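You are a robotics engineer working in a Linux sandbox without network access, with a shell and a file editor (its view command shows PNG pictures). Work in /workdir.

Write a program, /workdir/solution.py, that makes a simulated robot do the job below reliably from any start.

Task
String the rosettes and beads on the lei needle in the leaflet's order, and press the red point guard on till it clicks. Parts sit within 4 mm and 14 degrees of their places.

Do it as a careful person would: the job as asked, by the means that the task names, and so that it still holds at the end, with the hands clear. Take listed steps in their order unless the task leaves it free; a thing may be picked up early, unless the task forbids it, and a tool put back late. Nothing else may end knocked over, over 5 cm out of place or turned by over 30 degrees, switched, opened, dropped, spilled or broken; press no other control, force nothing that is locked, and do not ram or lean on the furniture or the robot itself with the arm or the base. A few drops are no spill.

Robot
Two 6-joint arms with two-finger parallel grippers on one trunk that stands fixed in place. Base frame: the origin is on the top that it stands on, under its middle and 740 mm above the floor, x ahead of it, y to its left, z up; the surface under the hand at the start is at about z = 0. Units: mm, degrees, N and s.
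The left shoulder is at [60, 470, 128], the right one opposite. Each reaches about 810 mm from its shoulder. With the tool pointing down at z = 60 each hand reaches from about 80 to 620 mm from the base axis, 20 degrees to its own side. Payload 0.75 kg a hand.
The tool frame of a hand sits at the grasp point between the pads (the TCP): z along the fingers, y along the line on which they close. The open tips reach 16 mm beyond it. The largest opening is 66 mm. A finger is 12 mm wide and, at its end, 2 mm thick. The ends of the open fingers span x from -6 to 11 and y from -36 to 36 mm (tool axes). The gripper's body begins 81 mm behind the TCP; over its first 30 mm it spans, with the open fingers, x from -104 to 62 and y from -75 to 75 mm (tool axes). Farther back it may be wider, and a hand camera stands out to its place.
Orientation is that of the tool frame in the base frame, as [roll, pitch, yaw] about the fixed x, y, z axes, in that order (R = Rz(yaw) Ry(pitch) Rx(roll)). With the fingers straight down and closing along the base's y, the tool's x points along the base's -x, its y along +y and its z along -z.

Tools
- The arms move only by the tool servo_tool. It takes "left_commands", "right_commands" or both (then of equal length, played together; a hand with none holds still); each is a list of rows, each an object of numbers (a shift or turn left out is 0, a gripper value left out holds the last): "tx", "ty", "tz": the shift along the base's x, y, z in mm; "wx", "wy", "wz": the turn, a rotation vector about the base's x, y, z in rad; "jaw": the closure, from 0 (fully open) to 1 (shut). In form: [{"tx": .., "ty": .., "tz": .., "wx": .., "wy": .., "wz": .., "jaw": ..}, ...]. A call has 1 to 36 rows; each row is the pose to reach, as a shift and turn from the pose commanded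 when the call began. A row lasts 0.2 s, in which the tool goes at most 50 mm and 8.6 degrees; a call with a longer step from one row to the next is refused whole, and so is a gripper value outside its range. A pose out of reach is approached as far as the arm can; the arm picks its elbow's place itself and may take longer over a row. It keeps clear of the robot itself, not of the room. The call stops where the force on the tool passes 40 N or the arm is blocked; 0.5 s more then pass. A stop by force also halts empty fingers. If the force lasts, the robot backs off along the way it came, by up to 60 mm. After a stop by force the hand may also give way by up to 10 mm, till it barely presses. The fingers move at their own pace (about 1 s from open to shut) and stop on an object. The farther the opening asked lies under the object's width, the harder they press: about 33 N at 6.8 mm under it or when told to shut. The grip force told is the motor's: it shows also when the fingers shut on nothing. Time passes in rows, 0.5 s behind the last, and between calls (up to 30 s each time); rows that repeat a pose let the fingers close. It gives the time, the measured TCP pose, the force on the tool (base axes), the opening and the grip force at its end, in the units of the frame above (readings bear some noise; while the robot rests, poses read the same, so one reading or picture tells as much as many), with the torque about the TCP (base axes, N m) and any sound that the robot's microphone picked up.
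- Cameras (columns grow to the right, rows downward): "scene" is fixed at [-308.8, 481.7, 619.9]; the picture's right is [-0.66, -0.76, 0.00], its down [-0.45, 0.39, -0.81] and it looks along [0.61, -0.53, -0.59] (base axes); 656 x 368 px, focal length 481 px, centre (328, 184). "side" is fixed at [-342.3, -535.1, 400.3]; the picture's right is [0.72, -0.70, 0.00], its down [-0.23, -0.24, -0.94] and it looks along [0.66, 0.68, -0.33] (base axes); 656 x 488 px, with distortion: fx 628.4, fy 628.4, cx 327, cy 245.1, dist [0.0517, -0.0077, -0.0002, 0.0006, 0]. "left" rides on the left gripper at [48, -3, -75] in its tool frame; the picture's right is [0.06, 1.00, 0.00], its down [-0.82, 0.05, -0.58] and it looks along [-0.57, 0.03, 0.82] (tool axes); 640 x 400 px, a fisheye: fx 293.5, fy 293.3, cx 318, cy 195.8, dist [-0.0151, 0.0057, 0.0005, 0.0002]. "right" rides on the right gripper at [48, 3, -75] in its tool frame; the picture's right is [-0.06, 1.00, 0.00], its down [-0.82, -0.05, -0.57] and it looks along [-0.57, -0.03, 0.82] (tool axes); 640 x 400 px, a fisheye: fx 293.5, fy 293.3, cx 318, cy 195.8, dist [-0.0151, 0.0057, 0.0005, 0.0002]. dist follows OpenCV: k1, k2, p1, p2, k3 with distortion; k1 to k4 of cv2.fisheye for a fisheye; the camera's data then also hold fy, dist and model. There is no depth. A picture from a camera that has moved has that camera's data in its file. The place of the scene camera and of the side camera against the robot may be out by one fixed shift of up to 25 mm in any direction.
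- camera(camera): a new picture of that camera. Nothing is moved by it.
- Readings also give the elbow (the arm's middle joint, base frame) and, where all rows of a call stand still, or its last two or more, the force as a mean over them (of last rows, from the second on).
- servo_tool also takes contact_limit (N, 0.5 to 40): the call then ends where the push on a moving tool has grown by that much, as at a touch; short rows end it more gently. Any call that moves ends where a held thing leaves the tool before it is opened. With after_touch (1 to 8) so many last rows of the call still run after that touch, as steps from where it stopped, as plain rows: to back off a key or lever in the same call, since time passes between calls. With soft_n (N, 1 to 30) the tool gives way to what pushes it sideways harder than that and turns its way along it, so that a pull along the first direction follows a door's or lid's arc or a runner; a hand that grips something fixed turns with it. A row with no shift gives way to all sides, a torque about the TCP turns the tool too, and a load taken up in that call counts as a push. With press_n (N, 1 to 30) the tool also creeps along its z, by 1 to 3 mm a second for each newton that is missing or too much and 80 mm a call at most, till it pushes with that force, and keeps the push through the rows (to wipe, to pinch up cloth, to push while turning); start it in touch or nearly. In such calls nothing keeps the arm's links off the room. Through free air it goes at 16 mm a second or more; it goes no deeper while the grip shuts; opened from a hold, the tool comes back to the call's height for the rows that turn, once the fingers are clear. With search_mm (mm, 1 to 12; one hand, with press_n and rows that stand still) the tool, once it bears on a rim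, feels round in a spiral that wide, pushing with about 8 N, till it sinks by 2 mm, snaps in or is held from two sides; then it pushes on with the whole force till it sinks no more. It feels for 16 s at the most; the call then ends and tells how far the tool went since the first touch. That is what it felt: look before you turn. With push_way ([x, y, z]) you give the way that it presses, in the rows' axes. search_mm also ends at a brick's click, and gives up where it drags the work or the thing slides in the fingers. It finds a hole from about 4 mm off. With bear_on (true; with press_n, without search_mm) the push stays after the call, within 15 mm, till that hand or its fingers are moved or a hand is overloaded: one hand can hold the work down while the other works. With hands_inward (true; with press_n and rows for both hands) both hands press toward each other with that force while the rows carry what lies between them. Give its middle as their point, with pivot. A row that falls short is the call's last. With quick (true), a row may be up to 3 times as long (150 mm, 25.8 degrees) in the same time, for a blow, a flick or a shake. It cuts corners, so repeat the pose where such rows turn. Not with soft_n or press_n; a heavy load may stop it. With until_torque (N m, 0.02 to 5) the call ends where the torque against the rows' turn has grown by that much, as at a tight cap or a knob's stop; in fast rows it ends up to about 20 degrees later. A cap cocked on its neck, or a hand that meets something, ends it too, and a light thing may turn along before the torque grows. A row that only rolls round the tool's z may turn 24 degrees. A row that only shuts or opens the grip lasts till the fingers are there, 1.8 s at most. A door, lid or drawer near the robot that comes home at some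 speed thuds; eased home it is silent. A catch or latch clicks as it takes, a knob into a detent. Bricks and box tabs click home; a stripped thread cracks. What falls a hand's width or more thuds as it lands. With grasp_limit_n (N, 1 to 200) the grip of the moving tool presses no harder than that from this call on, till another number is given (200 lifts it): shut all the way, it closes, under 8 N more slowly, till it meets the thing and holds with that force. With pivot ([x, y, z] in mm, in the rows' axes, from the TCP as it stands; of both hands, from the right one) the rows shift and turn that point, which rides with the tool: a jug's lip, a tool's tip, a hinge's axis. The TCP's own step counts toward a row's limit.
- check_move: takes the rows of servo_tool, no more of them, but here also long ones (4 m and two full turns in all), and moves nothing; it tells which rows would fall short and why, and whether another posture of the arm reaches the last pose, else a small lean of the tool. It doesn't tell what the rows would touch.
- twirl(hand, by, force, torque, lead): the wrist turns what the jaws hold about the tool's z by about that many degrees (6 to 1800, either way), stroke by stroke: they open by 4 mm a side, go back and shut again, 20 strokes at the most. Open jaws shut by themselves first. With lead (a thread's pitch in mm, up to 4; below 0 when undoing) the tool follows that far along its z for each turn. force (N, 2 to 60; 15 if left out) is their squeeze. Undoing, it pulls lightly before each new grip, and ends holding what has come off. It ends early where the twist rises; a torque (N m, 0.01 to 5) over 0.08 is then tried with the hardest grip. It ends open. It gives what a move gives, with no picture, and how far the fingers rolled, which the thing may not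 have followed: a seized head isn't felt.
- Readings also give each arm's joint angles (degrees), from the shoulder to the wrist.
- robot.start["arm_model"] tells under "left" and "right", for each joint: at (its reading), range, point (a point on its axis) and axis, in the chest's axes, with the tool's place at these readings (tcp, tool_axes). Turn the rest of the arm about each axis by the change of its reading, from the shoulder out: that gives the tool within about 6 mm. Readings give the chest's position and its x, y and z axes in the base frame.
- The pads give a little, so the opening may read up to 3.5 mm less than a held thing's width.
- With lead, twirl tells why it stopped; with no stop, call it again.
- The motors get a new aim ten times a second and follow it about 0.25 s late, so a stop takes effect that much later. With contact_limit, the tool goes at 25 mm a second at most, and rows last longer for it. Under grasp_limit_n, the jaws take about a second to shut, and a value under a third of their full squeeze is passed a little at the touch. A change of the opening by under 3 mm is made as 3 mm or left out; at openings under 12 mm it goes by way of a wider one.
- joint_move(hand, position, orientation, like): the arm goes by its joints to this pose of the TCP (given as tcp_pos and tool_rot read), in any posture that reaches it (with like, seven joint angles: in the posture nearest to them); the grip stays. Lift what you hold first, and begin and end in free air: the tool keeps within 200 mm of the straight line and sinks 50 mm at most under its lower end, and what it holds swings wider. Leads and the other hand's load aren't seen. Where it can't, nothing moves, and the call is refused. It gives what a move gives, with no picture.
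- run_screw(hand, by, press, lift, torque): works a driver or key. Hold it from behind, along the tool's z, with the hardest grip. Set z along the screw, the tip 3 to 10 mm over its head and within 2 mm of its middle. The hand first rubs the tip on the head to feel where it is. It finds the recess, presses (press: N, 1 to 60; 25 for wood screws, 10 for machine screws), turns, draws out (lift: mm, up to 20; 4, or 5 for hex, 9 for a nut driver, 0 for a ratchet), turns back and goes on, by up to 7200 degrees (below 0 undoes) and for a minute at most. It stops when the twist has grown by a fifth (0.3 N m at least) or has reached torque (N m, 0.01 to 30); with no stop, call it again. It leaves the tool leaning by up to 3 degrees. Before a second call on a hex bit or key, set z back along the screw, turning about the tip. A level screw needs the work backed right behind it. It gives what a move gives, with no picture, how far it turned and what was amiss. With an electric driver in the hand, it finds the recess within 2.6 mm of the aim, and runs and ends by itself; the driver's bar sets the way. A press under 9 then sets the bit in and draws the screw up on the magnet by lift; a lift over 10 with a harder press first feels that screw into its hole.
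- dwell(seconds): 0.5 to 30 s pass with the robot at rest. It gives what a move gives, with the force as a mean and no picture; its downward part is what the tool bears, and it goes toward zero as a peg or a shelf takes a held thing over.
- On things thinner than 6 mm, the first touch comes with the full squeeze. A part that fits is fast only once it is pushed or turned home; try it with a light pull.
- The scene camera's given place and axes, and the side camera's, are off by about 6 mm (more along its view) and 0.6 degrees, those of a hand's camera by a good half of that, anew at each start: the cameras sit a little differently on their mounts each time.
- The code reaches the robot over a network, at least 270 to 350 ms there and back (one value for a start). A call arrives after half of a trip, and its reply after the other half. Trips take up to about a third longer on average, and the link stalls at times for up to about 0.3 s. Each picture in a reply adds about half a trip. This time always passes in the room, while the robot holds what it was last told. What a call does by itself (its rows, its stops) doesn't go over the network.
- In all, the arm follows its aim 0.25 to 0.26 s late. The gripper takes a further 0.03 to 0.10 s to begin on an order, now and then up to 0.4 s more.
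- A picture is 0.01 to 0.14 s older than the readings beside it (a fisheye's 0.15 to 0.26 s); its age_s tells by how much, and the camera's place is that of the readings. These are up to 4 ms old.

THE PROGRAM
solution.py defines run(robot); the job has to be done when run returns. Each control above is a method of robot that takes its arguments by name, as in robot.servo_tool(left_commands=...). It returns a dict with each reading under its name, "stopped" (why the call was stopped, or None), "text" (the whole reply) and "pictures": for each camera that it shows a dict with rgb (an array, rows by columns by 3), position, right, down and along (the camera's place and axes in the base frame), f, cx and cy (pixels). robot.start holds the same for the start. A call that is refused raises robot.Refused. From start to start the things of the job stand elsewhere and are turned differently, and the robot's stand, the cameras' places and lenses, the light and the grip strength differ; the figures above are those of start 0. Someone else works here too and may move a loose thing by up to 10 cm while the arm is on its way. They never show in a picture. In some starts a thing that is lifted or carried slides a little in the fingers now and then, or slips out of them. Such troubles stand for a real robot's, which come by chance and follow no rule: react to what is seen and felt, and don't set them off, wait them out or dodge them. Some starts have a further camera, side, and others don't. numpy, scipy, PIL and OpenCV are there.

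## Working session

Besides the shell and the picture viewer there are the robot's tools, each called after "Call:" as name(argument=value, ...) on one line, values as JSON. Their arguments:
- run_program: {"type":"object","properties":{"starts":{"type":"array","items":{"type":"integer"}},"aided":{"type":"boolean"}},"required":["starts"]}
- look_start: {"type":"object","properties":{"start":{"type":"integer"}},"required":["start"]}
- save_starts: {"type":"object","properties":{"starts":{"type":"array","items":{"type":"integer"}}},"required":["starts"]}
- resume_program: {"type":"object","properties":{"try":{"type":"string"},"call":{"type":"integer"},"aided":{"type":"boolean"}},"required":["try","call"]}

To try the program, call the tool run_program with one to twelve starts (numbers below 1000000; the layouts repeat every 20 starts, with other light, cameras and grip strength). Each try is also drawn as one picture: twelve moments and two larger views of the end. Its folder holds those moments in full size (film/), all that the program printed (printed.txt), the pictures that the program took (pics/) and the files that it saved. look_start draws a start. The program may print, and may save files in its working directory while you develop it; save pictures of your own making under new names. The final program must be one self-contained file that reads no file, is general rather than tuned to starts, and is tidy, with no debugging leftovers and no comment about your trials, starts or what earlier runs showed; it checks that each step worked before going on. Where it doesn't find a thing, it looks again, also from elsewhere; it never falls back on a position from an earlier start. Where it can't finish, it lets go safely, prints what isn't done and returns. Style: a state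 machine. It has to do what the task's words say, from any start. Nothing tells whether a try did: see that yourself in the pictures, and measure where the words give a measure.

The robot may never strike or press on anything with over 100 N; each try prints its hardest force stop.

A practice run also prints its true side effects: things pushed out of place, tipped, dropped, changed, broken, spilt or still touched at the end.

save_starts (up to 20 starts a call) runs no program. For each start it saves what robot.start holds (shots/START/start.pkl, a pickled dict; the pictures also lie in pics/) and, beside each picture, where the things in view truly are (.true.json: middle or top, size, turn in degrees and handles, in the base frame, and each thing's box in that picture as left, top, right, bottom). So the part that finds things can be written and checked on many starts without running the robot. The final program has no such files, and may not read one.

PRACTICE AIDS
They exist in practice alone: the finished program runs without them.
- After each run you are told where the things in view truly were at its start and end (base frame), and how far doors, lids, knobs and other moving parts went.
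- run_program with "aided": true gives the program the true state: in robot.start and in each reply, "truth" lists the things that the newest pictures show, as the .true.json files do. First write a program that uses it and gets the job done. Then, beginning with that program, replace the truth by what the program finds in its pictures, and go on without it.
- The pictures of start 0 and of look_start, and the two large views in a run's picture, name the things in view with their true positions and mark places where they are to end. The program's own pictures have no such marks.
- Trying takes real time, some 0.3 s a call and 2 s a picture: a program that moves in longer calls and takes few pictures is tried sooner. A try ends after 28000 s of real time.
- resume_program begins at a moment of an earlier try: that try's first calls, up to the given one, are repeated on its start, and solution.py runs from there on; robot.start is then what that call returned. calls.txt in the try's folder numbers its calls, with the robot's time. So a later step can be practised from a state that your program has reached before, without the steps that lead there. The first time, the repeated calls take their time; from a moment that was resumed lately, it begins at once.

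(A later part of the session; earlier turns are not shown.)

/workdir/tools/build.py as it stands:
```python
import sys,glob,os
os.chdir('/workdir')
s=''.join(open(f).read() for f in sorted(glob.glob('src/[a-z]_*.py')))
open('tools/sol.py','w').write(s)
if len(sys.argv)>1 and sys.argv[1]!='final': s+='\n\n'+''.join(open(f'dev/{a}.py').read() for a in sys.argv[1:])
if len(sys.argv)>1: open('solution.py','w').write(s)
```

```bash
cd /workdir && sed -n 270,520p src/h_job.py; cat dev/rec.py
```

```text
    # ---- what is where

    def wanted(self):
        return LEAFLET_ORDER[self.strung]

    def tip(self):
        return np.r_[self.stand.place[:2], NEEDLE_TIP]

    def stack_top(self):
        return COLLAR_TOP + sum(2 * kind.half for kind in LEAFLET_ORDER[:self.strung] if kind is not GUARD)

    def room(self, arm, thing=None, arm_aside=False):
        """What the arm has to keep clear of; on its way to a thing, that thing and its support do not count."""
        posts, solids = [UNSEEN_STAND], [self.easel]
        if self.stand is not None:
            foot, guarded = self.stand.place[:2], self.strung == len(LEAFLET_ORDER)
            posts = [(*foot, 7 if guarded else 3, NEEDLE_TIP + 13 * guarded), (*foot, BLUE.radius if self.strung else 10, self.stack_top())]
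            posts += [other.post() for other in self.loose if other is not thing]
            posts += [pin for pin in self.pins if thing is None or norm(pin[:2] - thing.place[:2]) > 8]
            if thing is None or norm(thing.place[:2] - foot) > STAND.radius:
                posts.append((*foot, STAND.radius, DISC_TOP))
            if thing is not None:
                solids += self.board_beside(thing)
        other = self.arms[1 - self.arms.index(arm)]
        return Room(arm, None if arm_aside else other, posts, solids)

    def board_beside(self, thing):
        """The board, placed so that a thing on the table lies beside it; nothing if the thing is on the board."""
        beyond, ground = self.board[:4, :3] @ thing.place - self.board[:4, 3], thing.place[2] - thing.height()
        if beyond.max() < (-12 if ground < BOARD_TOP / 2 else 0):
            return []
        board = self.board.copy()
        board[beyond.argmax(), 3] -= max(thing.kind.radius + 2 - beyond.max(), 0)
        board[4, 3] += min(ground, 0)
        return [board]

    def confirmed(self, found, least=2):
        """The groups of sightings that show a thing lying about, not one on the leaflet or on the needle."""
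        def lies_about(sighting):
            eye, place = sighting.view.eye()[0], sighting.place()
            ray = np.linspace(place, eye, 60)
            if outside(self.easel, ray).min() == 0:
                return False
            return not self.strung or not np.any((norm(ray[:, :2] - self.stand.place[:2]) < 16) & (ray[:, 2] < self.stack_top()) & (ray[:, 2] > COLLAR_TOP))

        groups = grouped([s for s in found if lies_about(s)], 14)
        return [group for group in groups
                if len(group) >= least and outside(self.easel, located(group)) > max(group[0].kind.radius - 14, 0)]

    def take_note(self, found, least=2):
        """Add the parts, of the kinds still needed, that at least so many sightings show in new places."""
        for group in self.confirmed([s for s in found if s.kind in LEAFLET_ORDER[self.strung:]], least):
            thing = Thing(group[0].kind, located(group))
            if not any(other.kind is thing.kind and norm(other.place - thing.place) < 16 for other in self.loose):
                self.loose.append(thing)

    def rate(self, grasp):
        """The merit of a grasp, or None if it will not do."""
        station = self.stations[grasp.arm]
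        if grasp.upright and (station is None or grasp.upright not in station.tips):
            return None
        worth = merit(self.room(grasp.arm, grasp.thing, arm_aside=True), grasp.tcp(), grasp.rot(), grasp.opening())
        if worth is None:
            return None
        if grasp.upright and grasp.thing.kind.form == "rosette":
            worth += 10 * ((grasp.heading - station.heading) % 90 == 0) + 4 * (grasp.heading == station.heading)
        return worth + 2 * (grasp.arm is self.arm) - 25 * grasp.endwise() ** 2 - max(grasp.lean - STANDING_LEAN, 0)

    def rated(self, things, ways, tried):
        """The grasps that will do, with their worth; those tried before count for less, and none is tried a fifth time."""
        for thing in things:
            here, refused = ([other for other in grasps if norm(other.thing.place - thing.place) < 16] for grasps in (tried, self.refused))
            for grasp in (Grasp(arm, thing, *way) for arm in self.arms for way in ways(thing)):
                alike, same = (sum(grasp.near(other, degrees) for other in here) for degrees in (20, 4))
                if alike < 4 and not any(grasp.near(other, 4) for other in refused) and (worth := self.rate(grasp)) is not None:
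                    yield worth - 3 * len(here) - 12 * alike - 8 * same, grasp

    def options(self, things, tried):
        """Rated grasps of these things, the best first; where none is good, those that only move the part count too."""
        options = list(self.rated(things, ways_to_string, tried))
        if not any(worth > 0 for worth, _ in options):
            cost = 45 + 10 * sum(not grasp.upright for grasp in tried)
            options += [(worth - cost, grasp) for worth, grasp in self.rated(things, ways_to_shift, tried)]
        return sorted(options, key=lambda option: -option[0])

    # ---- moving and looking

    def reach(self, arm, p, rot, opening, margin=18.0):
        """Move the hand to a pose, the other one standing aside; False if there is no clear way."""
        if arm is not self.arm and self.arm is not None:
            self.rest(self.arm)
        self.arm = arm
        q = arm.chain.solve(p, rot)
        load = 0 if self.held is None else self.held.kind.radius - 6
        legs = None if q is None else self.room(arm).route(q, arm.width if opening is None else opening, load, margin)
        if legs is None:
            return False
        try:
            if opening is not None and opening < arm.width - 10 and arm.pose()[0][2] < NEEDLE_TIP:
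                arm.set_opening(opening)
            arm.travel(legs, opening, 15.0 if load else 30.0)
        except OutOfReach:
            return False
        return True

    def go(self, arm, p, rot, opening):
        """Move the hand to a pose, by a narrow way if there is no roomy one."""
        if not any(self.reach(arm, p, rot, opening, margin) for margin in (18.0, 6.0)):
            raise Trouble(f"the {arm.hand} hand has no clear way to {np.round(p)}")

    def rest(self, arm):
        place = REST * [1, arm.side, 1]
        if norm(arm.pose()[0] - place) > 40:
            self.arm = arm
            self.go(arm, place, attitude(180, 0), None)

    def look_over(self, arm):
        """Views of the table from above; after setbacks they are taken from other places."""
        shift = min(12 * self.setbacks, 50) * flat(137 * self.setbacks)
        for x, y, z, heading, lean, opening in OVERVIEW:
            if self.reach(arm, [x, y * arm.side, z] + shift, attitude(heading * arm.side, lean), opening):
                yield arm.look()

    def look_round(self, arm, p, heading, lean, opening):
        """Two views, some way apart, from behind a pose."""
        views, rot = [], attitude(heading, lean)
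        above = [(0, aside, 0) - height * rot[2] for aside, height in ((20, 45), (-20, 45), (0, 40), (0, 70))]
        for offset in [(12, 32, 63), (12, -32, 63), (24, 0, 72), (-20, 25, 52), (-20, -25, 52), (-6, 0, 56)] + above:
            if self.reach(arm, p - rot @ offset, rot, opening):
                views.append(arm.look())
            if len(views) == 2:
                return views
        raise Trouble(f"the {arm.hand} hand has no room to look round {np.round(p)}")

    def set_up_station(self, arm):
        """Choose the arm's heading at the needle and sight the point from all round; None if it is out of reach."""
        room, options = self.room(arm, arm_aside=True), []
        for heading in HEADINGS:
            worths = {lean: merit(room, self.tip() + 8 * UP, attitude(heading, lean), 50) for lean in (STANDING_LEAN, LYING_LEAN)}
            for side in (-1, 1) * (worths[STANDING_LEAN] is not None):
                lookout = -60 * flat(heading) + side * 120 * flat(heading + 90) + HOVER * UP
                worth = merit(room, self.tip() + lookout, attitude(heading, STANDING_LEAN), WIDEST, 15)
                leans = [lean for lean in worths if worths[lean] is not None]
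                if worth is not None:
                    options.append((worth / 2 + sum(worths[lean] + 100 for lean in leans), heading, lookout, leans))
        if not options:
            return None
        _, heading, lookout, leans = sorted(options, key=lambda option: -option[0])[self.setbacks % len(options)]
        station = Station(heading, lookout, self.stand, {})
        self.go(arm, self.tip() + lookout, attitude(heading, STANDING_LEAN), WIDEST)
        station.stand = seek(arm.look(), self.stand, lattice(105, 15))
        if station.stand is None:
            raise Trouble("the needle stand does not show")
        self.stand = station.stand
        for lean in leans:
            rot, lines = attitude(heading, lean), []
            over = self.tip() + HOVER * UP - rot @ arm.camera_in_tool()[0] * [1, 1, 0]
            for angle in (225, 135, 45, 315, 180, 270, 90):
                if len(lines) < 4 and self.reach(arm, over + 27 * flat(heading + angle), rot, WIDEST):
                    view = arm.look()
                    stand = measure([view], self.stand, 1.0, 0.1)
                    lines += [line] if stand and (line := needle_line(view, stand)) else []
            if len(lines) >= 3:
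                normals, offsets = map(np.array, zip(*lines))
                point = np.linalg.lstsq(normals, offsets, rcond=None)[0]
                if np.abs(normals @ point - offsets).max() < 0.8:
                    station.tips[lean] = np.r_[point, NEEDLE_TIP]
        if len(station.tips) < len(leans) and self.setbacks < 4:
            raise Trouble("the needle's point does not show clearly")
        return station

    def watch_stand(self, arm):
        """Look at the stand from the arm's lookout and follow it if it has moved; gives that view."""
        station = self.stations[arm]
        for _ in range(3):
            self.go(arm, np.r_[station.stand.place[:2], NEEDLE_TIP] + station.lookout, attitude(station.heading, STANDING_LEAN), None)
            view = arm.look()
            seen = seek(view, station.stand, lattice(105, 15), 0.2)
            if seen is None:
                raise Trouble("the needle stand does not show")
            shift = (seen.place - station.stand.place) * [1, 1, 0]
            if norm(shift) > 1.0:
                station.tips = {lean: tip + shift for lean, tip in station.tips.items()}
                self.stand = station.stand = replace(station.stand, place=station.stand.place + shift)
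            if norm(shift) < 10:
                break
        return view

    def on_needle(self, view):
        """The wanted part, if the view shows it on top of the others."""
        kind = self.wanted()
        height = NEEDLE_TIP + 2 if kind is GUARD else self.stack_top() + kind.half
        expected = Thing(kind, np.r_[self.stations[view.arm].tips[STANDING_LEAN][:2], height], UP)
        seen = seek(view, expected, [UP * rise for rise in (-6, -3, 3, 6)], 2.0, 3.0)
        return seen if seen and norm(seen.place - expected.place) < 8 else None

    def held_over(self, place):
        """The pose at which the hand holds its part upright, with its middle at this place."""
        rot = attitude(self.stations[self.grasp.arm].heading, self.grasp.upright)
        axis = rot @ self.held.axis
        if self.held.kind.form == "bead":
            axis *= np.sign(axis[2])
        if angle_between(axis, UP) > 4:
            rot = swing(axis, UP) @ rot
        return place - rot @ self.held.place, rot

    def check_hold(self):
        """Measure how the part sits between the fingers; gives how far it has shifted there since it was last seen."""
        arm, before = self.grasp.arm, self.held
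        view = arm.look()
        p, rot = arm.pose()
        squash = max(1 - (arm.width + 1.4) / (2 * before.kind.radius), 0) * (before.kind.form == "rosette")
        expected = Thing(before.kind, p + rot @ before.place, rot @ before.axis, pinch=np.sqrt(squash) * rot[:, 1])
        seen = seek(view, expected, lattice(9, 7), 0.7, 8.0)
        if not arm.holds() or seen is None:
            raise Trouble(f"the {before.kind.name} does not show between the fingers")
        self.held = Thing(before.kind, (seen.place - p) @ rot, seen.axis @ rot)
        return norm(seen.place - expected.place) + np.radians(angle_between(seen.axis, expected.axis)) * 3

    def let_go(self):
        """Take the weight off the held part, open the fingers and lift them clear."""
        arm = self.grasp.arm
        arm.nudge(UP * max(arm.lag() - 3, 0) / 2)
        self.held = None
        arm.set_opening(self.grasp.opening())
        arm.lift(30)

    def set_down(self, suits):
        """Put the held part down on the nearest free spot of the board where it suits."""
        grasp, arm, kind = self.grasp, self.grasp.arm, self.held.kind
        height = BOARD_TOP + Thing(kind, None, grasp.rot() @ self.held.axis).height()
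        room = self.room(arm)
        spots = [spot for spot in self.stand.place * [1, 1, 0] + height * UP + lattice(320, 19)
                 if (self.board[:4, :3] @ spot - self.board[:4, 3]).max() < -25 and norm(spot - self.stand.place) > 120
                 and (norm(room.posts[:, :2] - spot[:2]) - room.posts[:, 2]).min() > kind.radius + 20]
        for spot in sorted(spots, key=lambda spot: norm(spot - arm.pose()[0]))[:30]:
            for heading in sorted(HEADINGS[::2], key=lambda heading: abs(wrapped(heading - grasp.heading))):
                rot = attitude(heading, grasp.lean)
                p, thing = spot - rot @ self.held.place, Thing(kind, spot, rot @ self.held.axis)
                if (merit(room, p, rot, grasp.opening()) or 0) > 20 and suits(thing) and self.reach(arm, p + HOVER * UP, rot, None):
                    arm.lower(self.held.place, spot - 1.5 * UP, height + 5, 2.0)
                    self.loose.append(thing)
                    return self.let_go()
        raise Trouble(f"there is no free spot for the {kind.name}")


def run(robot):
    Job(robot).run()
import pickle, os, sys, time, traceback, builtins
np.set_printoptions(suppress=True, linewidth=220, precision=2)
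_OUT = []; NOTE = ['']; CALLS = [0]; JOB = [None]; TRUTH = [None]
def pr(*a, f='out.txt'):
    with open(f, 'a') as fh: builtins.print(*a, file=fh)
def print(*a):
    pr('>>>', *a)
    if 'Not done' in a[0] or 'has clicked' in a[0]: builtins.print(*a)
NV = [0]
def _look(self):
    CALLS[0] += 1
    rep = self.robot.camera(camera=self.hand); pic = rep['pictures'][self.hand]
    v = View(self, pic); v.truth = TRUTH[0] = rep.get('truth'); v.index = NV[0]; NV[0] += 1
    f = sys._getframe(1); tag = f.f_code.co_name + '<' + f.f_back.f_code.co_name
    r = dict(hand=self.hand, q=self.q.copy(), width=self.width, truth=v.truth, errors=self.errors.copy(), white=self.white, tag=tag, note=NOTE[0], call=CALLS[0])
    r['pic'] = dict(pic); r['pic']['rgb'] = cv2.imencode('.png', np.asarray(pic['rgb']))[1]
    with open('views.pkl', 'ab') as fh: pickle.dump(r, fh)
    return v
Arm.look = _look
_note = Arm.note
def note(self, reply):
    _note(self, reply)
    if reply is self.robot.start: return
    CALLS[0] += 1; self.squeeze = reply[self.hand + '_gripper_force']
    if 'out of reach' in reply['text']: pr('    OOR', [l for l in reply['text'].split('\n') if 'out of reach' in l], np.degrees(self.q).round())
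    if reply.get('heard') or reply.get('stopped'): pr('    call', CALLS[0], 'heard', reply.get('heard'), 'stopped', reply.get('stopped'), 'w', self.width, 'F', self.force, 'at', self.pose()[0])
    if TRACE: TRACE[-1].append(np.r_[self.pose()[0] + self.pose()[1] @ TRACE[0][0] - TRACE[0][1], self.force[2], self.chain.pose(self.q)[0]])
Arm.note = note
TRACE = []
_lower = Arm.lower
def lower(self, point, goal, gate, tolerance, push=None):
    p, R = self.pose(); TRACE[:] = [(point, goal), [np.r_[p + R @ point - goal, self.force[2], 0, 0, 0]]]; c0 = CALLS[0]; out = None; lag0 = self.lag()
    try:
        out = _lower(self, point, goal, gate, tolerance, push); return out
    finally:
        T = np.array(TRACE[1]); TRACE.clear(); g = gate - goal[2]; ent = T[(T[:, 2] < g + 0.3) & (T[:, 2] > g - 6)]
        pr('    lower calls %d-%d short %s start %s lag %.0f>%.0f entry %.2f after %.2f end %s Fz %.1f rot %.1f' % (c0, CALLS[0], out if out is None else round(out, 1), T[0, :3].round(0), lag0, self.lag(), norm(ent[:, :2]).max() if len(ent) else -1,
           norm(T[T[:, 2] < g, :2]).max() if (T[:, 2] < g).any() else -1, T[-1, :3].round(1), T[-1, 3], np.degrees(norm(turn_vector(self.aim[1] @ self.chain.pose(self.q)[1].T)))))
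        pr(NOTE[0], c0, self.hand, 'gate', g, '\n', T[:, :4].T.round(1), f='trace.txt')
Arm.lower = lower
_mcd = Arm.may_come_down
def mcd(self, p, rot):
    ok = _mcd(self, p, rot); q = self.chain.solve(p, rot); CALLS[0] += 1
    pr('    vet h%.0f l%.0f w%.0f %s read-est %s' % (bearing(rot[:, 0]), np.degrees(np.arcsin(rot[2, 0])), self.width, ok, (self.chain.pose(q - self.bend(q))[0] - p).round())); return ok
Arm.may_come_down = mcd
_agrees = agrees
def agrees(t, ev):
    measure.info = max(misfit(t, e) for e in ev), [len(e[1]) for e in ev], [e[2] is not None for e in ev], [e[1] for e in ev], [e[2] for e in ev]
    return _agrees(t, ev)
_measure = measure
def measure(views, thing, *a):
    measure.info = None; m = _measure(views, thing, *a); i = measure.info
    with open('meas.pkl', 'ab') as fh: pickle.dump(([v.index for v in views], thing.kind.name, thing.place, thing.axis, a + (thing.pinch,), sys._getframe(1).f_code.co_name + '<' + sys._getframe(2).f_code.co_name, m and (m.place, m.axis, m.scale), i and i[:3]), fh)
    s = '    %s v%s %s: ' % (sys._getframe(2 if sys._getframe(1).f_code.co_name == 'seek' else 1).f_code.co_name, [v.index for v in views], thing.kind.name)
    if m is None: s += 'NONE %s' % (i and ('%.2f' % i[0], i[1]),)
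    else:
        s += 'd%s tilt %.0f fit %.2f n%s m%s s%.2f' % ((m.place - thing.place).round(1), angle_between(m.axis, UP), i[0], i[1], [int(x) for x in i[2]], m.scale)
        T = [t for t in views[-1].truth or [] if thing.kind.name in t['name']]
        if T:
            t = min(T, key=lambda t: norm(np.array(t['centre']) - m.place)); c = np.array(t['centre'], float)
            s += ' | err %s true %s tilt %s' % ((m.place - c)[:2 if thing.kind is STAND else 3].round(1), c, t['tilt'])
    if not (thing.kind is STAND and m and 'set_up' in s): pr(s)
    return m
def _state(name):
    f = getattr(Job, name)
    def g(self):
        JOB[0] = self; NOTE[0] = (name, self.strung); c = CALLS[0]; gr = self.grasp
        if name in ('choose', 'survey', 'search', 'recover', 'press'):
            with open('job.pkl', 'ab') as fh: pickle.dump((c, name, snapshot(self)), fh)
        if name not in ('take', 'carry', 'release'): pr('[%d] %s %d' % (c, name, self.strung), '%s %s h%.0f l%.0f u%s %s' % (gr.thing.kind.name, gr.arm.hand, gr.heading, gr.lean, gr.upright, gr.thing.place.round()) if name == 'inspect' else '')
        try: return f(self)
        except Trouble: raise
        except Exception: pr(traceback.format_exc()); raise
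        finally:
            if name == 'survey': pr('    things', [(t.kind.name[:9], *map(int, t.place)) for t in self.loose], self.stand and self.stand.place)
            if name == 'sight_needle': pr('    stations', [s and (s.heading, s.stand.place, s.tips) for s in self.stations.values()])
            if name == 'take': pr('    width %.1f squeeze %.1f held' % (gr.arm.width, gr.arm.squeeze), self.held and self.held.place, 'wanted', gr.point())
    g.__name__ = name; setattr(Job, name, g)
for _n in 'survey sight_needle choose search inspect take lay_down carry thread release check_needle press finish recover give_up'.split(): _state(_n)
def snapshot(j):
    T = lambda t: t and (t.kind.name, t.place, t.axis)
    return dict(arms=[(a.errors, a.white, a.aim, a.mount, a.clicks, a.q, a.width, a.shut) for a in j.arms], arm=j.arm and j.arm.hand, easel=j.easel, board=j.board, pins=j.pins, stand=T(j.stand), loose=[T(t) for t in j.loose], strung=j.strung,
                stations={a.hand: s and (s.heading, s.lookout, T(s.stand), dict(s.tips)) for a, s in j.stations.items()})
def restore(j, d):
    K = {k.name: k for k in KINDS}; T = lambda t: t and Thing(K[t[0]], t[1], t[2]); A = {a.hand: a for a in j.arms}
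    for a, x in zip(j.arms, d['arms']): a.errors, a.white, a.aim, a.mount, a.clicks, a.q, a.width, a.shut = x
    j.arm = A.get(d['arm']); j.easel, j.board, j.pins, j.stand, j.loose, j.strung = d['easel'], d['board'], d['pins'], T(d['stand']), [T(t) for t in d['loose']], d['strung']
    j.stations = {A[h]: s and Station(s[0], s[1], T(s[2]), s[3]) for h, s in d['stations'].items()}
def dump_start(robot): pickle.dump({k: v for k, v in robot.start.items()}, open('start.pkl', 'wb'))
def run(robot):
    dump_start(robot); t = time.time(); Job(robot).run(); pr('real time %.0f cpu %.0f' % (time.time() - t, time.process_time()))
```

```bash
cd /workdir && python3 tools/build.py rec && wc -l solution.py && cat tools/log.sh
```

```text
1716 solution.py
#!/bin/bash
# log.sh run from-pattern n
sed -n "/$2/,\$p" runs/$1/out.txt | grep -v "^\[[0-9]*\] \(choose\|recover\)\|watch_stand\|stations\|things" | sed 's/point guard/guard/; s/ bead//; s/ rosette//; s/  */ /g; s/; the commanded pose is now the measured one//; s/lower calls/lower/; s/\[ /[/g; s/ \]/]/g; s/\.\([] ]\)/\1/g' | cut -c1-170 | head -${3:-60}
```

Call:
run_program(starts=[99,84,76,57,69,87,52,78], aided=true)

```text
start 99: the program ran to its end; ended at 1479 s after 866 calls; force stops 0; side effects: none; picture: runs/036_start99/film.png
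truly, at the start (base frame, mm): large black bead middle [70.0, -5.0, 11.0], turned 55.0 degrees; blue rosette middle [180.0, 285.0, 21.0], turned -90.0 degrees; purple bead middle [182.0, -148.0, 16.0], turned 165.0 degrees; pink rosette middle [180.0, 125.0, 21.0], turned -90.0 degrees; green bead middle [204.0, -339.0, 7.0], turned -159.0 degrees; white rosette middle [180.0, 205.0, 21.0], turned -90.0 degrees; large black bead middle [312.0, -260.0, 20.0], turned -70.0 degrees; pink rosette middle [270.0, 205.0, 21.0], turned -90.0 degrees; purple bead middle [318.0, 30.0, 16.0], turned -64.0 degrees; white rosette middle [270.0, 285.0, 21.0], turned -90.0 degrees; green bead middle [307.0, -10.0, 16.0], turned -93.0 degrees; blue rosette middle [270.0, 125.0, 21.0], turned -90.0 degrees; point guard middle [374.0, 62.0, 16.0], turned 171.0 degrees; lei leaflet middle [516.0, 5.0, 133.0], turned -93.0 degrees; lei needle board middle [245.0, 0.0, 12.0], turned -90.0 degrees; needle stand middle [210.0, 0.0, 103.0], turned -90.0 degrees
truly, at the end (base frame, mm): large black bead middle [209.0, 0.0, 119.0], turned -115.0 degrees; blue rosette middle [209.0, 0.0, 178.0], turned -176.0 degrees; purple bead middle [209.0, 1.0, 145.0], turned 55.0 degrees; pink rosette middle [209.0, 0.0, 83.0], turned -87.0 degrees; green bead middle [210.0, 1.0, 167.0], turned -43.0 degrees; white rosette middle [209.0, 0.0, 156.0], turned 4.0 degrees; large black bead middle [209.0, 1.0, 46.0], turned 46.0 degrees; pink rosette middle [210.0, 1.0, 134.0], turned 6.0 degrees; purple bead middle [209.0, 1.0, 72.0], turned 5.0 degrees; white rosette middle [210.0, 1.0, 104.0], turned 3.0 degrees; green bead middle [210.0, 1.0, 94.0], turned -161.0 degrees; blue rosette middle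 [210.0, 1.0, 61.0], turned 10.0 degrees; point guard middle [209.0, 0.0, 198.0], turned -131.0 degrees; teal t-shirt middle [465.0, -556.0, 28.0], its own corners (two of the hem, then the upper outer ends) [[402.0, -538.0, 2.0], [431.0, -625.0, 2.0], [461.0, -652.0, 1.0], [421.0, -474.0, 1.0]], the middle of its top edge [565.0, -577.0, 2.0], 20% lying open; folded teal t-shirt middle [90.0, -725.0, 31.0], turned -89.0 degrees
The lei is strung and the point guard has clicked on.

start 84: the program ran to its end; ended at 1516 s after 890 calls; force stops 0; side effects: none; picture: runs/036_start84/film.png
truly, at the start (base frame, mm): large black bead middle [72.0, -231.0, 11.0], turned 55.0 degrees; blue rosette middle [180.0, 235.0, 21.0], turned -90.0 degrees; purple bead middle [296.0, -290.0, 16.0], turned 99.0 degrees; pink rosette middle [180.0, 75.0, 21.0], turned -90.0 degrees; green bead middle [102.0, -334.0, 7.0], turned 91.0 degrees; white rosette middle [180.0, 155.0, 21.0], turned -90.0 degrees; large black bead middle [117.0, -117.0, 20.0], turned 29.0 degrees; pink rosette middle [270.0, 155.0, 21.0], turned -90.0 degrees; purple bead middle [356.0, -267.0, 16.0], turned 179.0 degrees; white rosette middle [270.0, 235.0, 21.0], turned -90.0 degrees; green bead middle [326.0, -39.0, 16.0], turned 101.0 degrees; blue rosette middle [270.0, 75.0, 21.0], turned -90.0 degrees; point guard middle [311.0, -97.0, 16.0], turned 152.0 degrees; lei leaflet middle [498.0, -85.0, 133.0], turned -91.0 degrees; lei needle board middle [245.0, -50.0, 12.0], turned -90.0 degrees; needle stand middle [210.0, -50.0, 103.0], turned -90.0 degrees
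truly, at the end (base frame, mm): large black bead middle [208.0, -48.0, 119.0], turned 59.0 degrees; blue rosette middle [208.0, -47.0, 178.0], turned 90.0 degrees; purple bead middle [209.0, -48.0, 145.0], turned 43.0 degrees; pink rosette middle [208.0, -48.0, 83.0], turned 175.0 degrees; green bead middle [208.0, -48.0, 167.0], turned -79.0 degrees; white rosette middle [209.0, -48.0, 156.0], turned -93.0 degrees; large black bead middle [208.0, -48.0, 46.0], turned 35.0 degrees; pink rosette middle [208.0, -47.0, 134.0], turned -92.0 degrees; purple bead middle [209.0, -48.0, 72.0], turned -114.0 degrees; white rosette middle [208.0, -47.0, 104.0], turned -94.0 degrees; green bead middle [208.0, -48.0, 94.0], turned 38.0 degrees; blue rosette middle [208.0, -48.0, 61.0], turned -95.0 degrees; point guard middle [208.0, -48.0, 198.0], turned -158.0 degrees; teal t-shirt middle [465.0, -606.0, 28.0], its own corners (two of the hem, then the upper outer ends) [[402.0, -588.0, 2.0], [431.0, -675.0, 2.0], [461.0, -702.0, 1.0], [421.0, -524.0, 1.0]], the middle of its top edge [565.0, -627.0, 2.0], 20% lying open
The lei is strung and the point guard has clicked on.

start 76: the program ran to its end; ended at 1474 s after 847 calls; force stops 0; side effects: none; picture: runs/036_start76/film.png
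truly, at the start (base frame, mm): large black bead middle [228.0, -161.0, 20.0], turned 131.0 degrees; blue rosette middle [180.0, 335.0, 21.0], turned -90.0 degrees; purple bead middle [227.0, -40.0, 16.0], turned -72.0 degrees; pink rosette middle [180.0, 175.0, 21.0], turned -90.0 degrees; green bead middle [-3.0, -270.0, 7.0], turned -154.0 degrees; white rosette middle [180.0, 255.0, 21.0], turned -90.0 degrees; large black bead middle [277.0, -212.0, 20.0], turned 46.0 degrees; pink rosette middle [270.0, 255.0, 21.0], turned -90.0 degrees; purple bead middle [358.0, -60.0, 16.0], turned 37.0 degrees; white rosette middle [270.0, 335.0, 21.0], turned -90.0 degrees; green bead middle [330.0, 104.0, 16.0], turned -166.0 degrees; blue rosette middle [270.0, 175.0, 21.0], turned -90.0 degrees; point guard middle [401.0, 155.0, 7.0], turned -4.0 degrees; lei leaflet middle [513.0, 13.0, 133.0], turned -91.0 degrees; lei needle board middle [245.0, 50.0, 12.0], turned -90.0 degrees; needle stand middle [210.0, 50.0, 103.0], turned -90.0 degrees
truly, at the end (base frame, mm): large black bead middle [210.0, 50.0, 46.0], turned -131.0 degrees; blue rosette middle [210.0, 50.0, 178.0], turned -179.0 degrees; purple bead middle [209.0, 50.0, 145.0], turned -88.0 degrees; pink rosette middle [210.0, 51.0, 83.0], turned -88.0 degrees; green bead middle [210.0, 50.0, 167.0], turned -44.0 degrees; white rosette middle [209.0, 50.0, 156.0], turned -178.0 degrees; large black bead middle [209.0, 50.0, 119.0], turned 48.0 degrees; pink rosette middle [209.0, 50.0, 134.0], turned 6.0 degrees; purple bead middle [210.0, 51.0, 72.0], turned 41.0 degrees; white rosette middle [210.0, 50.0, 104.0], turned 17.0 degrees; green bead middle [210.0, 51.0, 94.0], turned -88.0 degrees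; blue rosette middle [210.0, 51.0, 61.0], turned 4.0 degrees; point guard middle [210.0, 50.0, 198.0], turned -22.0 degrees; teal t-shirt middle [465.0, -506.0, 28.0], its own corners (two of the hem, then the upper outer ends) [[402.0, -488.0, 2.0], [431.0, -575.0, 2.0], [461.0, -602.0, 1.0], [421.0, -424.0, 1.0]], the middle of its top edge [565.0, -527.0, 2.0], 20% lying open; folded teal t-shirt middle [90.0, -675.0, 31.0], turned -89.0 degrees; folded teal t-shirt middle [100.0, -671.0, 10.0], turned -91.0 degrees
The lei is strung and the point guard has clicked on.

start 57: the program ran to its end; ended at 1506 s after 904 calls; force stops 0; side effects: none; picture: runs/036_start57/film.png
truly, at the start (base frame, mm): large black bead middle [337.0, -314.0, 20.0], turned -143.0 degrees; blue rosette middle [180.0, 285.0, 21.0], turned -90.0 degrees; purple bead middle [137.0, -146.0, 16.0], turned 178.0 degrees; pink rosette middle [180.0, 125.0, 21.0], turned -90.0 degrees; green bead middle [207.0, -295.0, 16.0], turned 77.0 degrees; white rosette middle [180.0, 205.0, 21.0], turned -90.0 degrees; large black bead middle [355.0, -254.0, 20.0], turned 165.0 degrees; pink rosette middle [270.0, 205.0, 21.0], turned -90.0 degrees; purple bead middle [298.0, 0.0, 16.0], turned -162.0 degrees; white rosette middle [270.0, 285.0, 21.0], turned -90.0 degrees; green bead middle [387.0, -125.0, 7.0], turned -150.0 degrees; blue rosette middle [270.0, 125.0, 21.0], turned -90.0 degrees; point guard middle [362.0, -40.0, 16.0], turned 20.0 degrees; lei leaflet middle [524.0, 14.0, 133.0], turned -91.0 degrees; lei needle board middle [245.0, 0.0, 12.0], turned -90.0 degrees; needle stand middle [210.0, 0.0, 103.0], turned -90.0 degrees
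truly, at the end (base frame, mm): large black bead middle [210.0, 0.0, 46.0], turned 163.0 degrees; blue rosette middle [210.0, 0.0, 178.0], turned 179.0 degrees; purple bead middle [209.0, 0.0, 145.0], turned 88.0 degrees; pink rosette middle [209.0, 1.0, 83.0], turned -85.0 degrees; green bead middle [209.0, 1.0, 94.0], turned 158.0 degrees; white rosette middle [209.0, 1.0, 156.0], turned -173.0 degrees; large black bead middle [210.0, 0.0, 119.0], turned -170.0 degrees; pink rosette middle [210.0, 1.0, 134.0], turned 4.0 degrees; purple bead middle [209.0, 0.0, 72.0], turned 109.0 degrees; white rosette middle [209.0, 1.0, 104.0], turned 7.0 degrees; green bead middle [210.0, 0.0, 167.0], turned -128.0 degrees; blue rosette middle [210.0, 1.0, 61.0], turned 0.0 degrees; point guard middle [210.0, 0.0, 198.0], turned -158.0 degrees; teal t-shirt middle [465.0, -556.0, 28.0], its own corners (two of the hem, then the upper outer ends) [[402.0, -538.0, 2.0], [431.0, -625.0, 2.0], [461.0, -652.0, 1.0], [421.0, -474.0, 1.0]], the middle of its top edge [565.0, -577.0, 2.0], 20% lying open; folded teal t-shirt middle [90.0, -725.0, 31.0], turned -89.0 degrees; folded teal t-shirt middle [100.0, -721.0, 10.0], turned -91.0 degrees
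The lei is strung and the point guard has clicked on.

start 69: the program ran to its end; ended at 1542 s after 909 calls; force stops 0; side effects: none; picture: runs/036_start69/film.png
truly, at the start (base frame, mm): large black bead middle [124.0, -108.0, 20.0], turned 38.0 degrees; blue rosette middle [180.0, 335.0, 21.0], turned -90.0 degrees; purple bead middle [171.0, -44.0, 16.0], turned -105.0 degrees; pink rosette middle [180.0, 175.0, 21.0], turned -90.0 degrees; green bead middle [127.0, -251.0, 16.0], turned 120.0 degrees; white rosette middle [180.0, 255.0, 21.0], turned -90.0 degrees; large black bead middle [228.0, -268.0, 20.0], turned -40.0 degrees; pink rosette middle [270.0, 255.0, 21.0], turned -90.0 degrees; purple bead middle [353.0, 64.0, 16.0], turned 119.0 degrees; white rosette middle [270.0, 335.0, 21.0], turned -90.0 degrees; green bead middle [291.0, 58.0, 16.0], turned -80.0 degrees; blue rosette middle [270.0, 175.0, 21.0], turned -90.0 degrees; point guard middle [389.0, -106.0, 7.0], turned -40.0 degrees; lei leaflet middle [524.0, 40.0, 133.0], turned -90.0 degrees; lei needle board middle [245.0, 50.0, 12.0], turned -90.0 degrees; needle stand middle [210.0, 50.0, 103.0], turned -90.0 degrees
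truly, at the end (base frame, mm): large black bead middle [209.0, 50.0, 46.0], turned -3.0 degrees; blue rosette middle [209.0, 50.0, 178.0], turned 179.0 degrees; purple bead middle [210.0, 49.0, 72.0], turned -104.0 degrees; pink rosette middle [209.0, 50.0, 83.0], turned -90.0 degrees; green bead middle [210.0, 49.0, 94.0], turned -151.0 degrees; white rosette middle [209.0, 50.0, 156.0], turned -176.0 degrees; large black bead middle [209.0, 50.0, 119.0], turned -70.0 degrees; pink rosette middle [209.0, 49.0, 134.0], turned 5.0 degrees; purple bead middle [210.0, 49.0, 145.0], turned -169.0 degrees; white rosette middle [210.0, 50.0, 104.0], turned 0.0 degrees; green bead middle [210.0, 50.0, 167.0], turned 29.0 degrees; blue rosette middle [210.0, 49.0, 61.0], turned 8.0 degrees; point guard middle [210.0, 50.0, 198.0], turned -63.0 degrees; teal t-shirt middle [465.0, -506.0, 28.0], its own corners (two of the hem, then the upper outer ends) [[402.0, -488.0, 2.0], [431.0, -575.0, 2.0], [461.0, -602.0, 1.0], [421.0, -424.0, 1.0]], the middle of its top edge [565.0, -527.0, 2.0], 20% lying open; folded teal t-shirt middle [90.0, -675.0, 31.0], turned -89.0 degrees; folded teal t-shirt middle [100.0, -671.0, 10.0], turned -91.0 degrees
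The lei is strung and the point guard has clicked on.

start 87: the program ran to its end; ended at 1481 s after 907 calls; force stops 0; side effects: none; picture: runs/036_start87/film.png
truly, at the start (base frame, mm): large black bead middle [123.0, -216.0, 11.0], turned 54.0 degrees; blue rosette middle [230.0, 235.0, 21.0], turned -90.0 degrees; purple bead middle [180.0, 111.0, 16.0], turned -137.0 degrees; pink rosette middle [230.0, 75.0, 21.0], turned -90.0 degrees; green bead middle [149.0, -369.0, 9.0], turned -163.0 degrees; white rosette middle [230.0, 155.0, 21.0], turned -90.0 degrees; large black bead middle [110.0, -60.0, 11.0], turned 123.0 degrees; pink rosette middle [320.0, 155.0, 21.0], turned -90.0 degrees; purple bead middle [379.0, -160.0, 16.0], turned 103.0 degrees; white rosette middle [320.0, 235.0, 21.0], turned -90.0 degrees; green bead middle [373.0, 38.0, 16.0], turned 145.0 degrees; blue rosette middle [320.0, 75.0, 21.0], turned -90.0 degrees; point guard middle [334.0, -214.0, 16.0], turned 140.0 degrees; needle stand middle [260.0, -50.0, 103.0], turned -90.0 degrees; lei needle board middle [295.0, -50.0, 12.0], turned -90.0 degrees; lei leaflet middle [556.0, 25.0, 133.0], turned -95.0 degrees
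truly, at the end (base frame, mm): large black bead middle [259.0, -49.0, 46.0], turned 161.0 degrees; blue rosette middle [259.0, -48.0, 61.0], turned -95.0 degrees; purple bead middle [259.0, -48.0, 72.0], turned 130.0 degrees; pink rosette middle [259.0, -48.0, 83.0], turned 175.0 degrees; green bead middle [258.0, -49.0, 167.0], turned 34.0 degrees; white rosette middle [259.0, -49.0, 156.0], turned -92.0 degrees; large black bead middle [259.0, -49.0, 119.0], turned 87.0 degrees; pink rosette middle [259.0, -49.0, 134.0], turned -95.0 degrees; purple bead middle [258.0, -49.0, 145.0], turned -161.0 degrees; white rosette middle [259.0, -49.0, 104.0], turned -95.0 degrees; green bead middle [258.0, -49.0, 94.0], turned 125.0 degrees; blue rosette middle [259.0, -49.0, 178.0], turned -91.0 degrees; point guard middle [259.0, -49.0, 198.0], turned -100.0 degrees; teal t-shirt middle [515.0, -606.0, 28.0], its own corners (two of the hem, then the upper outer ends) [[452.0, -588.0, 2.0], [481.0, -675.0, 2.0], [511.0, -702.0, 1.0], [471.0, -524.0, 1.0]], the middle of its top edge [615.0, -627.0, 2.0], 20% lying open; folded teal t-shirt middle [140.0, -775.0, 31.0], turned -89.0 degrees
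The lei is strung and the point guard has clicked on.

start 52: the program ran to its end; ended at 1508 s after 920 calls; force stops 0; side effects: none; picture: runs/036_start52/film.png
truly, at the start (base frame, mm): large black bead middle [176.0, 63.0, 20.0], turned 162.0 degrees; blue rosette middle [230.0, 335.0, 21.0], turned -90.0 degrees; purple bead middle [151.0, -59.0, 7.0], turned -46.0 degrees; pink rosette middle [230.0, 175.0, 21.0], turned -90.0 degrees; green bead middle [146.0, -268.0, 9.0], turned -102.0 degrees; white rosette middle [230.0, 255.0, 21.0], turned -90.0 degrees; large black bead middle [151.0, -7.0, 11.0], turned 65.0 degrees; pink rosette middle [320.0, 255.0, 21.0], turned -90.0 degrees; purple bead middle [396.0, 71.0, 16.0], turned 136.0 degrees; white rosette middle [320.0, 335.0, 21.0], turned -90.0 degrees; green bead middle [376.0, 222.0, 16.0], turned -49.0 degrees; blue rosette middle [320.0, 175.0, 21.0], turned -90.0 degrees; point guard middle [418.0, -168.0, 16.0], turned -6.0 degrees; needle stand middle [260.0, 50.0, 103.0], turned -90.0 degrees; lei needle board middle [295.0, 50.0, 12.0], turned -90.0 degrees; lei leaflet middle [561.0, 138.0, 133.0], turned -95.0 degrees
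truly, at the end (base frame, mm): large black bead middle [258.0, 50.0, 46.0], turned 95.0 degrees; blue rosette middle [259.0, 50.0, 178.0], turned 88.0 degrees; purple bead middle [259.0, 50.0, 145.0], turned -115.0 degrees; pink rosette middle [258.0, 50.0, 83.0], turned 175.0 degrees; green bead middle [259.0, 50.0, 167.0], turned -46.0 degrees; white rosette middle [259.0, 50.0, 156.0], turned 86.0 degrees; large black bead middle [259.0, 50.0, 119.0], turned -89.0 degrees; pink rosette middle [259.0, 50.0, 134.0], turned -94.0 degrees; purple bead middle [259.0, 50.0, 72.0], turned 139.0 degrees; white rosette middle [258.0, 50.0, 104.0], turned -95.0 degrees; green bead middle [258.0, 50.0, 94.0], turned -50.0 degrees; blue rosette middle [258.0, 50.0, 61.0], turned -95.0 degrees; point guard middle [259.0, 50.0, 198.0], turned -95.0 degrees; teal t-shirt middle [515.0, -506.0, 28.0], its own corners (two of the hem, then the upper outer ends) [[452.0, -488.0, 2.0], [481.0, -575.0, 2.0], [511.0, -602.0, 1.0], [471.0, -424.0, 1.0]], the middle of its top edge [615.0, -527.0, 2.0], 20% lying open; folded teal t-shirt middle [140.0, -675.0, 31.0], turned -89.0 degrees; folded teal t-shirt middle [150.0, -671.0, 10.0], turned -91.0 degrees
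The lei is strung and the point guard has clicked on.

start 78: the program ran to its end; ended at 1405 s after 822 calls; force stops 0; side effects: none; picture: runs/036_start78/film.png
truly, at the start (base frame, mm): large black bead middle [66.0, 47.0, 11.0], turned 76.0 degrees; blue rosette middle [180.0, 285.0, 21.0], turned -90.0 degrees; purple bead middle [335.0, -300.0, 16.0], turned 160.0 degrees; pink rosette middle [180.0, 125.0, 21.0], turned -90.0 degrees; green bead middle [98.0, -246.0, 9.0], turned 96.0 degrees; white rosette middle [180.0, 205.0, 21.0], turned -90.0 degrees; large black bead middle [280.0, -307.0, 20.0], turned 39.0 degrees; pink rosette middle [270.0, 205.0, 21.0], turned -90.0 degrees; purple bead middle [345.0, -124.0, 16.0], turned -144.0 degrees; white rosette middle [270.0, 285.0, 21.0], turned -90.0 degrees; green bead middle [337.0, 23.0, 16.0], turned -49.0 degrees; blue rosette middle [270.0, 125.0, 21.0], turned -90.0 degrees; point guard middle [271.0, -129.0, 16.0], turned 149.0 degrees; lei leaflet middle [496.0, -28.0, 133.0], turned -88.0 degrees; needle stand middle [210.0, 0.0, 103.0], turned -90.0 degrees; lei needle board middle [245.0, 0.0, 12.0], turned -90.0 degrees
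truly, at the end (base frame, mm): large black bead middle [210.0, 1.0, 119.0], turned -151.0 degrees; blue rosette middle [209.0, 0.0, 178.0], turned -180.0 degrees; purple bead middle [210.0, 0.0, 72.0], turned -169.0 degrees; pink rosette middle [210.0, 0.0, 83.0], turned -87.0 degrees; green bead middle [209.0, 1.0, 167.0], turned -27.0 degrees; white rosette middle [210.0, 1.0, 156.0], turned -176.0 degrees; large black bead middle [210.0, 1.0, 46.0], turned -44.0 degrees; pink rosette middle [209.0, 0.0, 134.0], turned 6.0 degrees; purple bead middle [210.0, 0.0, 145.0], turned 154.0 degrees; white rosette middle [209.0, 0.0, 104.0], turned 2.0 degrees; green bead middle [210.0, 0.0, 94.0], turned 3.0 degrees; blue rosette middle [210.0, 0.0, 61.0], turned 23.0 degrees; point guard middle [210.0, 0.0, 198.0], turned -164.0 degrees; teal t-shirt middle [465.0, -556.0, 28.0], its own corners (two of the hem, then the upper outer ends) [[402.0, -538.0, 2.0], [431.0, -625.0, 2.0], [461.0, -652.0, 1.0], [421.0, -474.0, 1.0]], the middle of its top edge [565.0, -577.0, 2.0], 20% lying open; folded teal t-shirt middle [90.0, -725.0, 31.0], turned -89.0 degrees; folded teal t-shirt middle [100.0, -721.0, 10.0], turned -91.0 degrees
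The lei is strung and the point guard has clicked on.
```

```bash
cd /workdir && ls runs | tail -9 && for d in runs/036_*; do echo "== $d"; grep -h ">>> \(Setback\|The .* slipped\|Not\|While\)\|OOR\|heard\|real time" $d/out.txt | cut -c1-170; done
```

```text
035_start79
036_start52
036_start57
036_start69
036_start76
036_start78
036_start84
036_start87
036_start99
== runs/036_start52
    call 123 heard thud stopped None w 39.6 F [-0.8 -0.7  0.7] at [260.61  58.28 195.74]
    call 180 heard thud stopped None w 61.3 F [ 0.1 -0.1  1.8] at [260.61  57.98 196.83]
    call 248 heard thud stopped None w 30.6 F [-0.4 -0.8  0.6] at [259.21  56.61 201.17]
    call 306 heard thud stopped None w 61.3 F [ 0.3 -1.   1. ] at [260.61  57.27 198.54]
    call 917 heard snap stopped None w 0.6 F [ 2.6 -1.1 18.5] at [257.85  52.04 224.33]
real time 2937 cpu 102
== runs/036_start57
    call 100 heard thud stopped stopped in row 10 (right hand): the held thing left the tool; the commanded pose is now the measured one w 0.0 F [-0.3 -0.2 -1.3] at [ 214
>>> Setback: the right arm was stopped in row 10 (right hand): the held thing left the tool; the commanded pose is now the measured one.
>>> The black bead has slipped out of the fingers.
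    call 155 heard thud stopped None w 39.7 F [-0.3 -1.7 -0.2] at [202.84  -2.67 197.1 ]
    call 214 heard thud stopped None w 60.5 F [-0.3  0.7  0.5] at [201.76   2.   198.99]
>>> Setback: the purple bead has moved.
>>> Setback: the purple bead is no longer where it was.
    call 286 heard thud stopped None w 30.7 F [0.1 1.7 1.3] at [203.74  -2.2  199.51]
    call 344 heard thud stopped None w 61.1 F [-0.4 -0.2 -0.5] at [201.     2.76 200.7 ]
    call 394 heard thud stopped None w 31.6 F [-0.2  1.1  0.9] at [203.94  -1.9  199.62]
    call 902 heard snap stopped None w 0.0 F [ 0.5  0.3 17.5] at [205.97   0.05 223.01]
real time 2697 cpu 91
== runs/036_start69
    call 118 heard thud stopped None w 40.6 F [0.  1.1 1.4] at [206.27  41.29 196.67]
    call 180 heard thud stopped None w 61.2 F [ 0.7 -2.3  0.7] at [198.67  53.15 196.79]
    call 214 heard None stopped stopped in row 4 (left hand): the held thing left the tool; the commanded pose is now the measured one w 0.0 F [-1.   0.  -1.6] at [343.25
>>> Setback: the left arm was stopped in row 4 (left hand): the held thing left the tool; the commanded pose is now the measured one.
>>> The purple bead has slipped out of the fingers.
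    call 320 heard thud stopped None w 60.5 F [-0.4  1.7 -0.4] at [196.87  53.24 198.12]
>>> Setback: the green bead is no longer where it was.
    call 907 heard snap stopped None w 0.0 F [ 0.6 -1.7 14.7] at [205.39  50.06 223.67]
real time 3041 cpu 90
== runs/036_start76
    call 124 heard thud stopped None w 40.3 F [0.6 0.8 0.7] at [208.42  42.67 197.18]
    call 178 heard thud stopped None w 60.5 F [-0.3  1.5 -0.4] at [202.61  55.23 196.4 ]
>>> Setback: the purple bead is no longer where it was.
    call 240 heard thud stopped None w 30.6 F [0.4 0.7 0.4] at [209.72  42.48 199.28]
    call 297 heard thud stopped None w 60.5 F [-0.6 -0.1  0.4] at [203.59  54.95 200.95]
    call 353 heard thud stopped None w 30.6 F [ 0.3 -0.4  1.1] at [203.9   55.04 198.59]
    call 844 heard snap stopped None w 0.0 F [ 0.1  0.5 19.4] at [205.19  52.16 226.68]
real time 2819 cpu 80
== runs/036_start78
    call 123 heard thud stopped None w 40.5 F [0.5 0.  0.6] at [206.39  -5.28 197.56]
    call 234 heard thud stopped None w 30.6 F [0.6 2.2 0.9] at [205.49  -5.09 197.24]
    call 295 heard thud stopped None w 61.2 F [ 0.6 -0.5  0.5] at [208.35   0.86 200.54]
    call 403 heard thud stopped None w 60.5 F [-0.3 -1.2  0.6] at [207.53   0.42 200.58]
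    call 820 heard snap stopped None w 0.0 F [-0.1  1.5 13.8] at [210.65  -2.8  224.64]
real time 2653 cpu 80
== runs/036_start84
    call 124 heard thud stopped None w 39.7 F [ 0.3 -1.4 -0.1] at [207.66 -49.3  195.56]
    call 184 heard thud stopped None w 60.5 F [ 1.4 -2.3  0.7] at [215.04 -37.72 198.9 ]
    call 239 heard thud stopped None w 31.5 F [ 0.2 -0.3  0.7] at [208.61 -48.58 198.51]
    call 294 heard thud stopped None w 61.3 F [ 0.5 -1.1  0.4] at [215.18 -36.41 199.24]
    call 348 heard thud stopped None w 31.5 F [0.4 0.3 0.7] at [208.7  -47.39 199.37]
>>> Setback: the black bead is no longer where it was.
    call 664 heard None stopped stopped in row 16 (right hand): the arm was blocked (arm near the robot's body); the commanded pose is now the measured one w 65.9 F [ 0.6
>>> Setback: the right arm was stopped in row 16 (right hand): the arm was blocked (arm near the robot's body); the commanded pose is now the measured one.
    OOR ['right hand out of reach, approached as far as the arm can: row 3 (row 3: joint 5 at its end (1 is at the shoulder); short by 9.0 mm and 0.0 degrees)'] [  49.   
    call 888 heard snap stopped None w 0.0 F [ 0.6  0.8 18.6] at [213.03 -44.81 225.05]
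real time 2834 cpu 87
== runs/036_start87
    call 125 heard thud stopped None w 40.5 F [-0.6 -0.4  0.7] at [255.81 -52.14 197.32]
    call 174 heard thud stopped None w 61.2 F [ 1.8 -3.1  0.1] at [259.36 -40.15 199.85]
    call 223 heard thud stopped None w 31.5 F [ 0.1 -2.8  1.1] at [258.24 -40.34 198.33]
    call 275 heard thud stopped None w 61.2 F [ 0.   1.1 -0.8] at [257.63 -40.42 200.88]
    call 326 heard thud stopped None w 31.5 F [ 0.9 -2.4 -0.2] at [256.98 -42.04 202.01]
    call 389 heard thud stopped None w 61.5 F [ 0.5 -1.8 -0.1] at [258.03 -41.74 200.13]
    OOR ["right hand out of reach, approached as far as the arm can: row 2 (row 2: the arm would meet the robot's body; short by 9.0 mm and 0.0 degrees)"] [ 36.  -9. 142.
    OOR ["right hand out of reach, approached as far as the arm can: row 1 (row 1: the arm would meet the robot's body; short by 8.0 mm and 0.0 degrees)"] [ 36.  -9. 142.
    OOR ["right hand out of reach, approached as far as the arm can: row 1 (row 1: the arm would meet the robot's body; short by 7.0 mm and 0.0 degrees)"] [ 36.  -9. 142.
    OOR ["right hand out of reach, approached as far as the arm can: row 1 (row 1: the arm would meet the robot's body; short by 14.0 mm and 0.0 degrees)"] [ 36. -10. 142
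    call 904 heard snap stopped None w 0.0 F [ 1.1  2.7 21.6] at [253.34 -46.17 224.48]
real time 2878 cpu 86
== runs/036_start99
>>> Setback: the black bead is no longer where it was.
    call 131 heard thud stopped None w 40.3 F [-0.3  0.9  1. ] at [207.95  -7.32 195.32]
    call 189 heard thud stopped None w 60.5 F [0.3 0.5 0.6] at [206.29  -3.67 199.44]
    call 249 heard thud stopped None w 31.3 F [-0.2 -0.8  0. ] at [205.38  -3.13 197.39]
    call 300 heard thud stopped None w 60.5 F [ 0.  -1.1  1.5] at [206.31  -3.13 199.14]
    call 410 heard thud stopped None w 60.5 F [ 1.  -0.5  0.3] at [206.99  -2.35 200.28]
    OOR ["right hand out of reach, approached as far as the arm can: row 1 (row 1: the arm would meet the robot's body; short by 8.0 mm and 0.0 degrees)"] [ 76.  22. 101.
>>> Setback: the right arm fell short of a pose.
    call 864 heard snap stopped None w 0.0 F [ 1.3 -0.6 23.1] at [211.5   -3.93 223.86]
real time 2620 cpu 111
```

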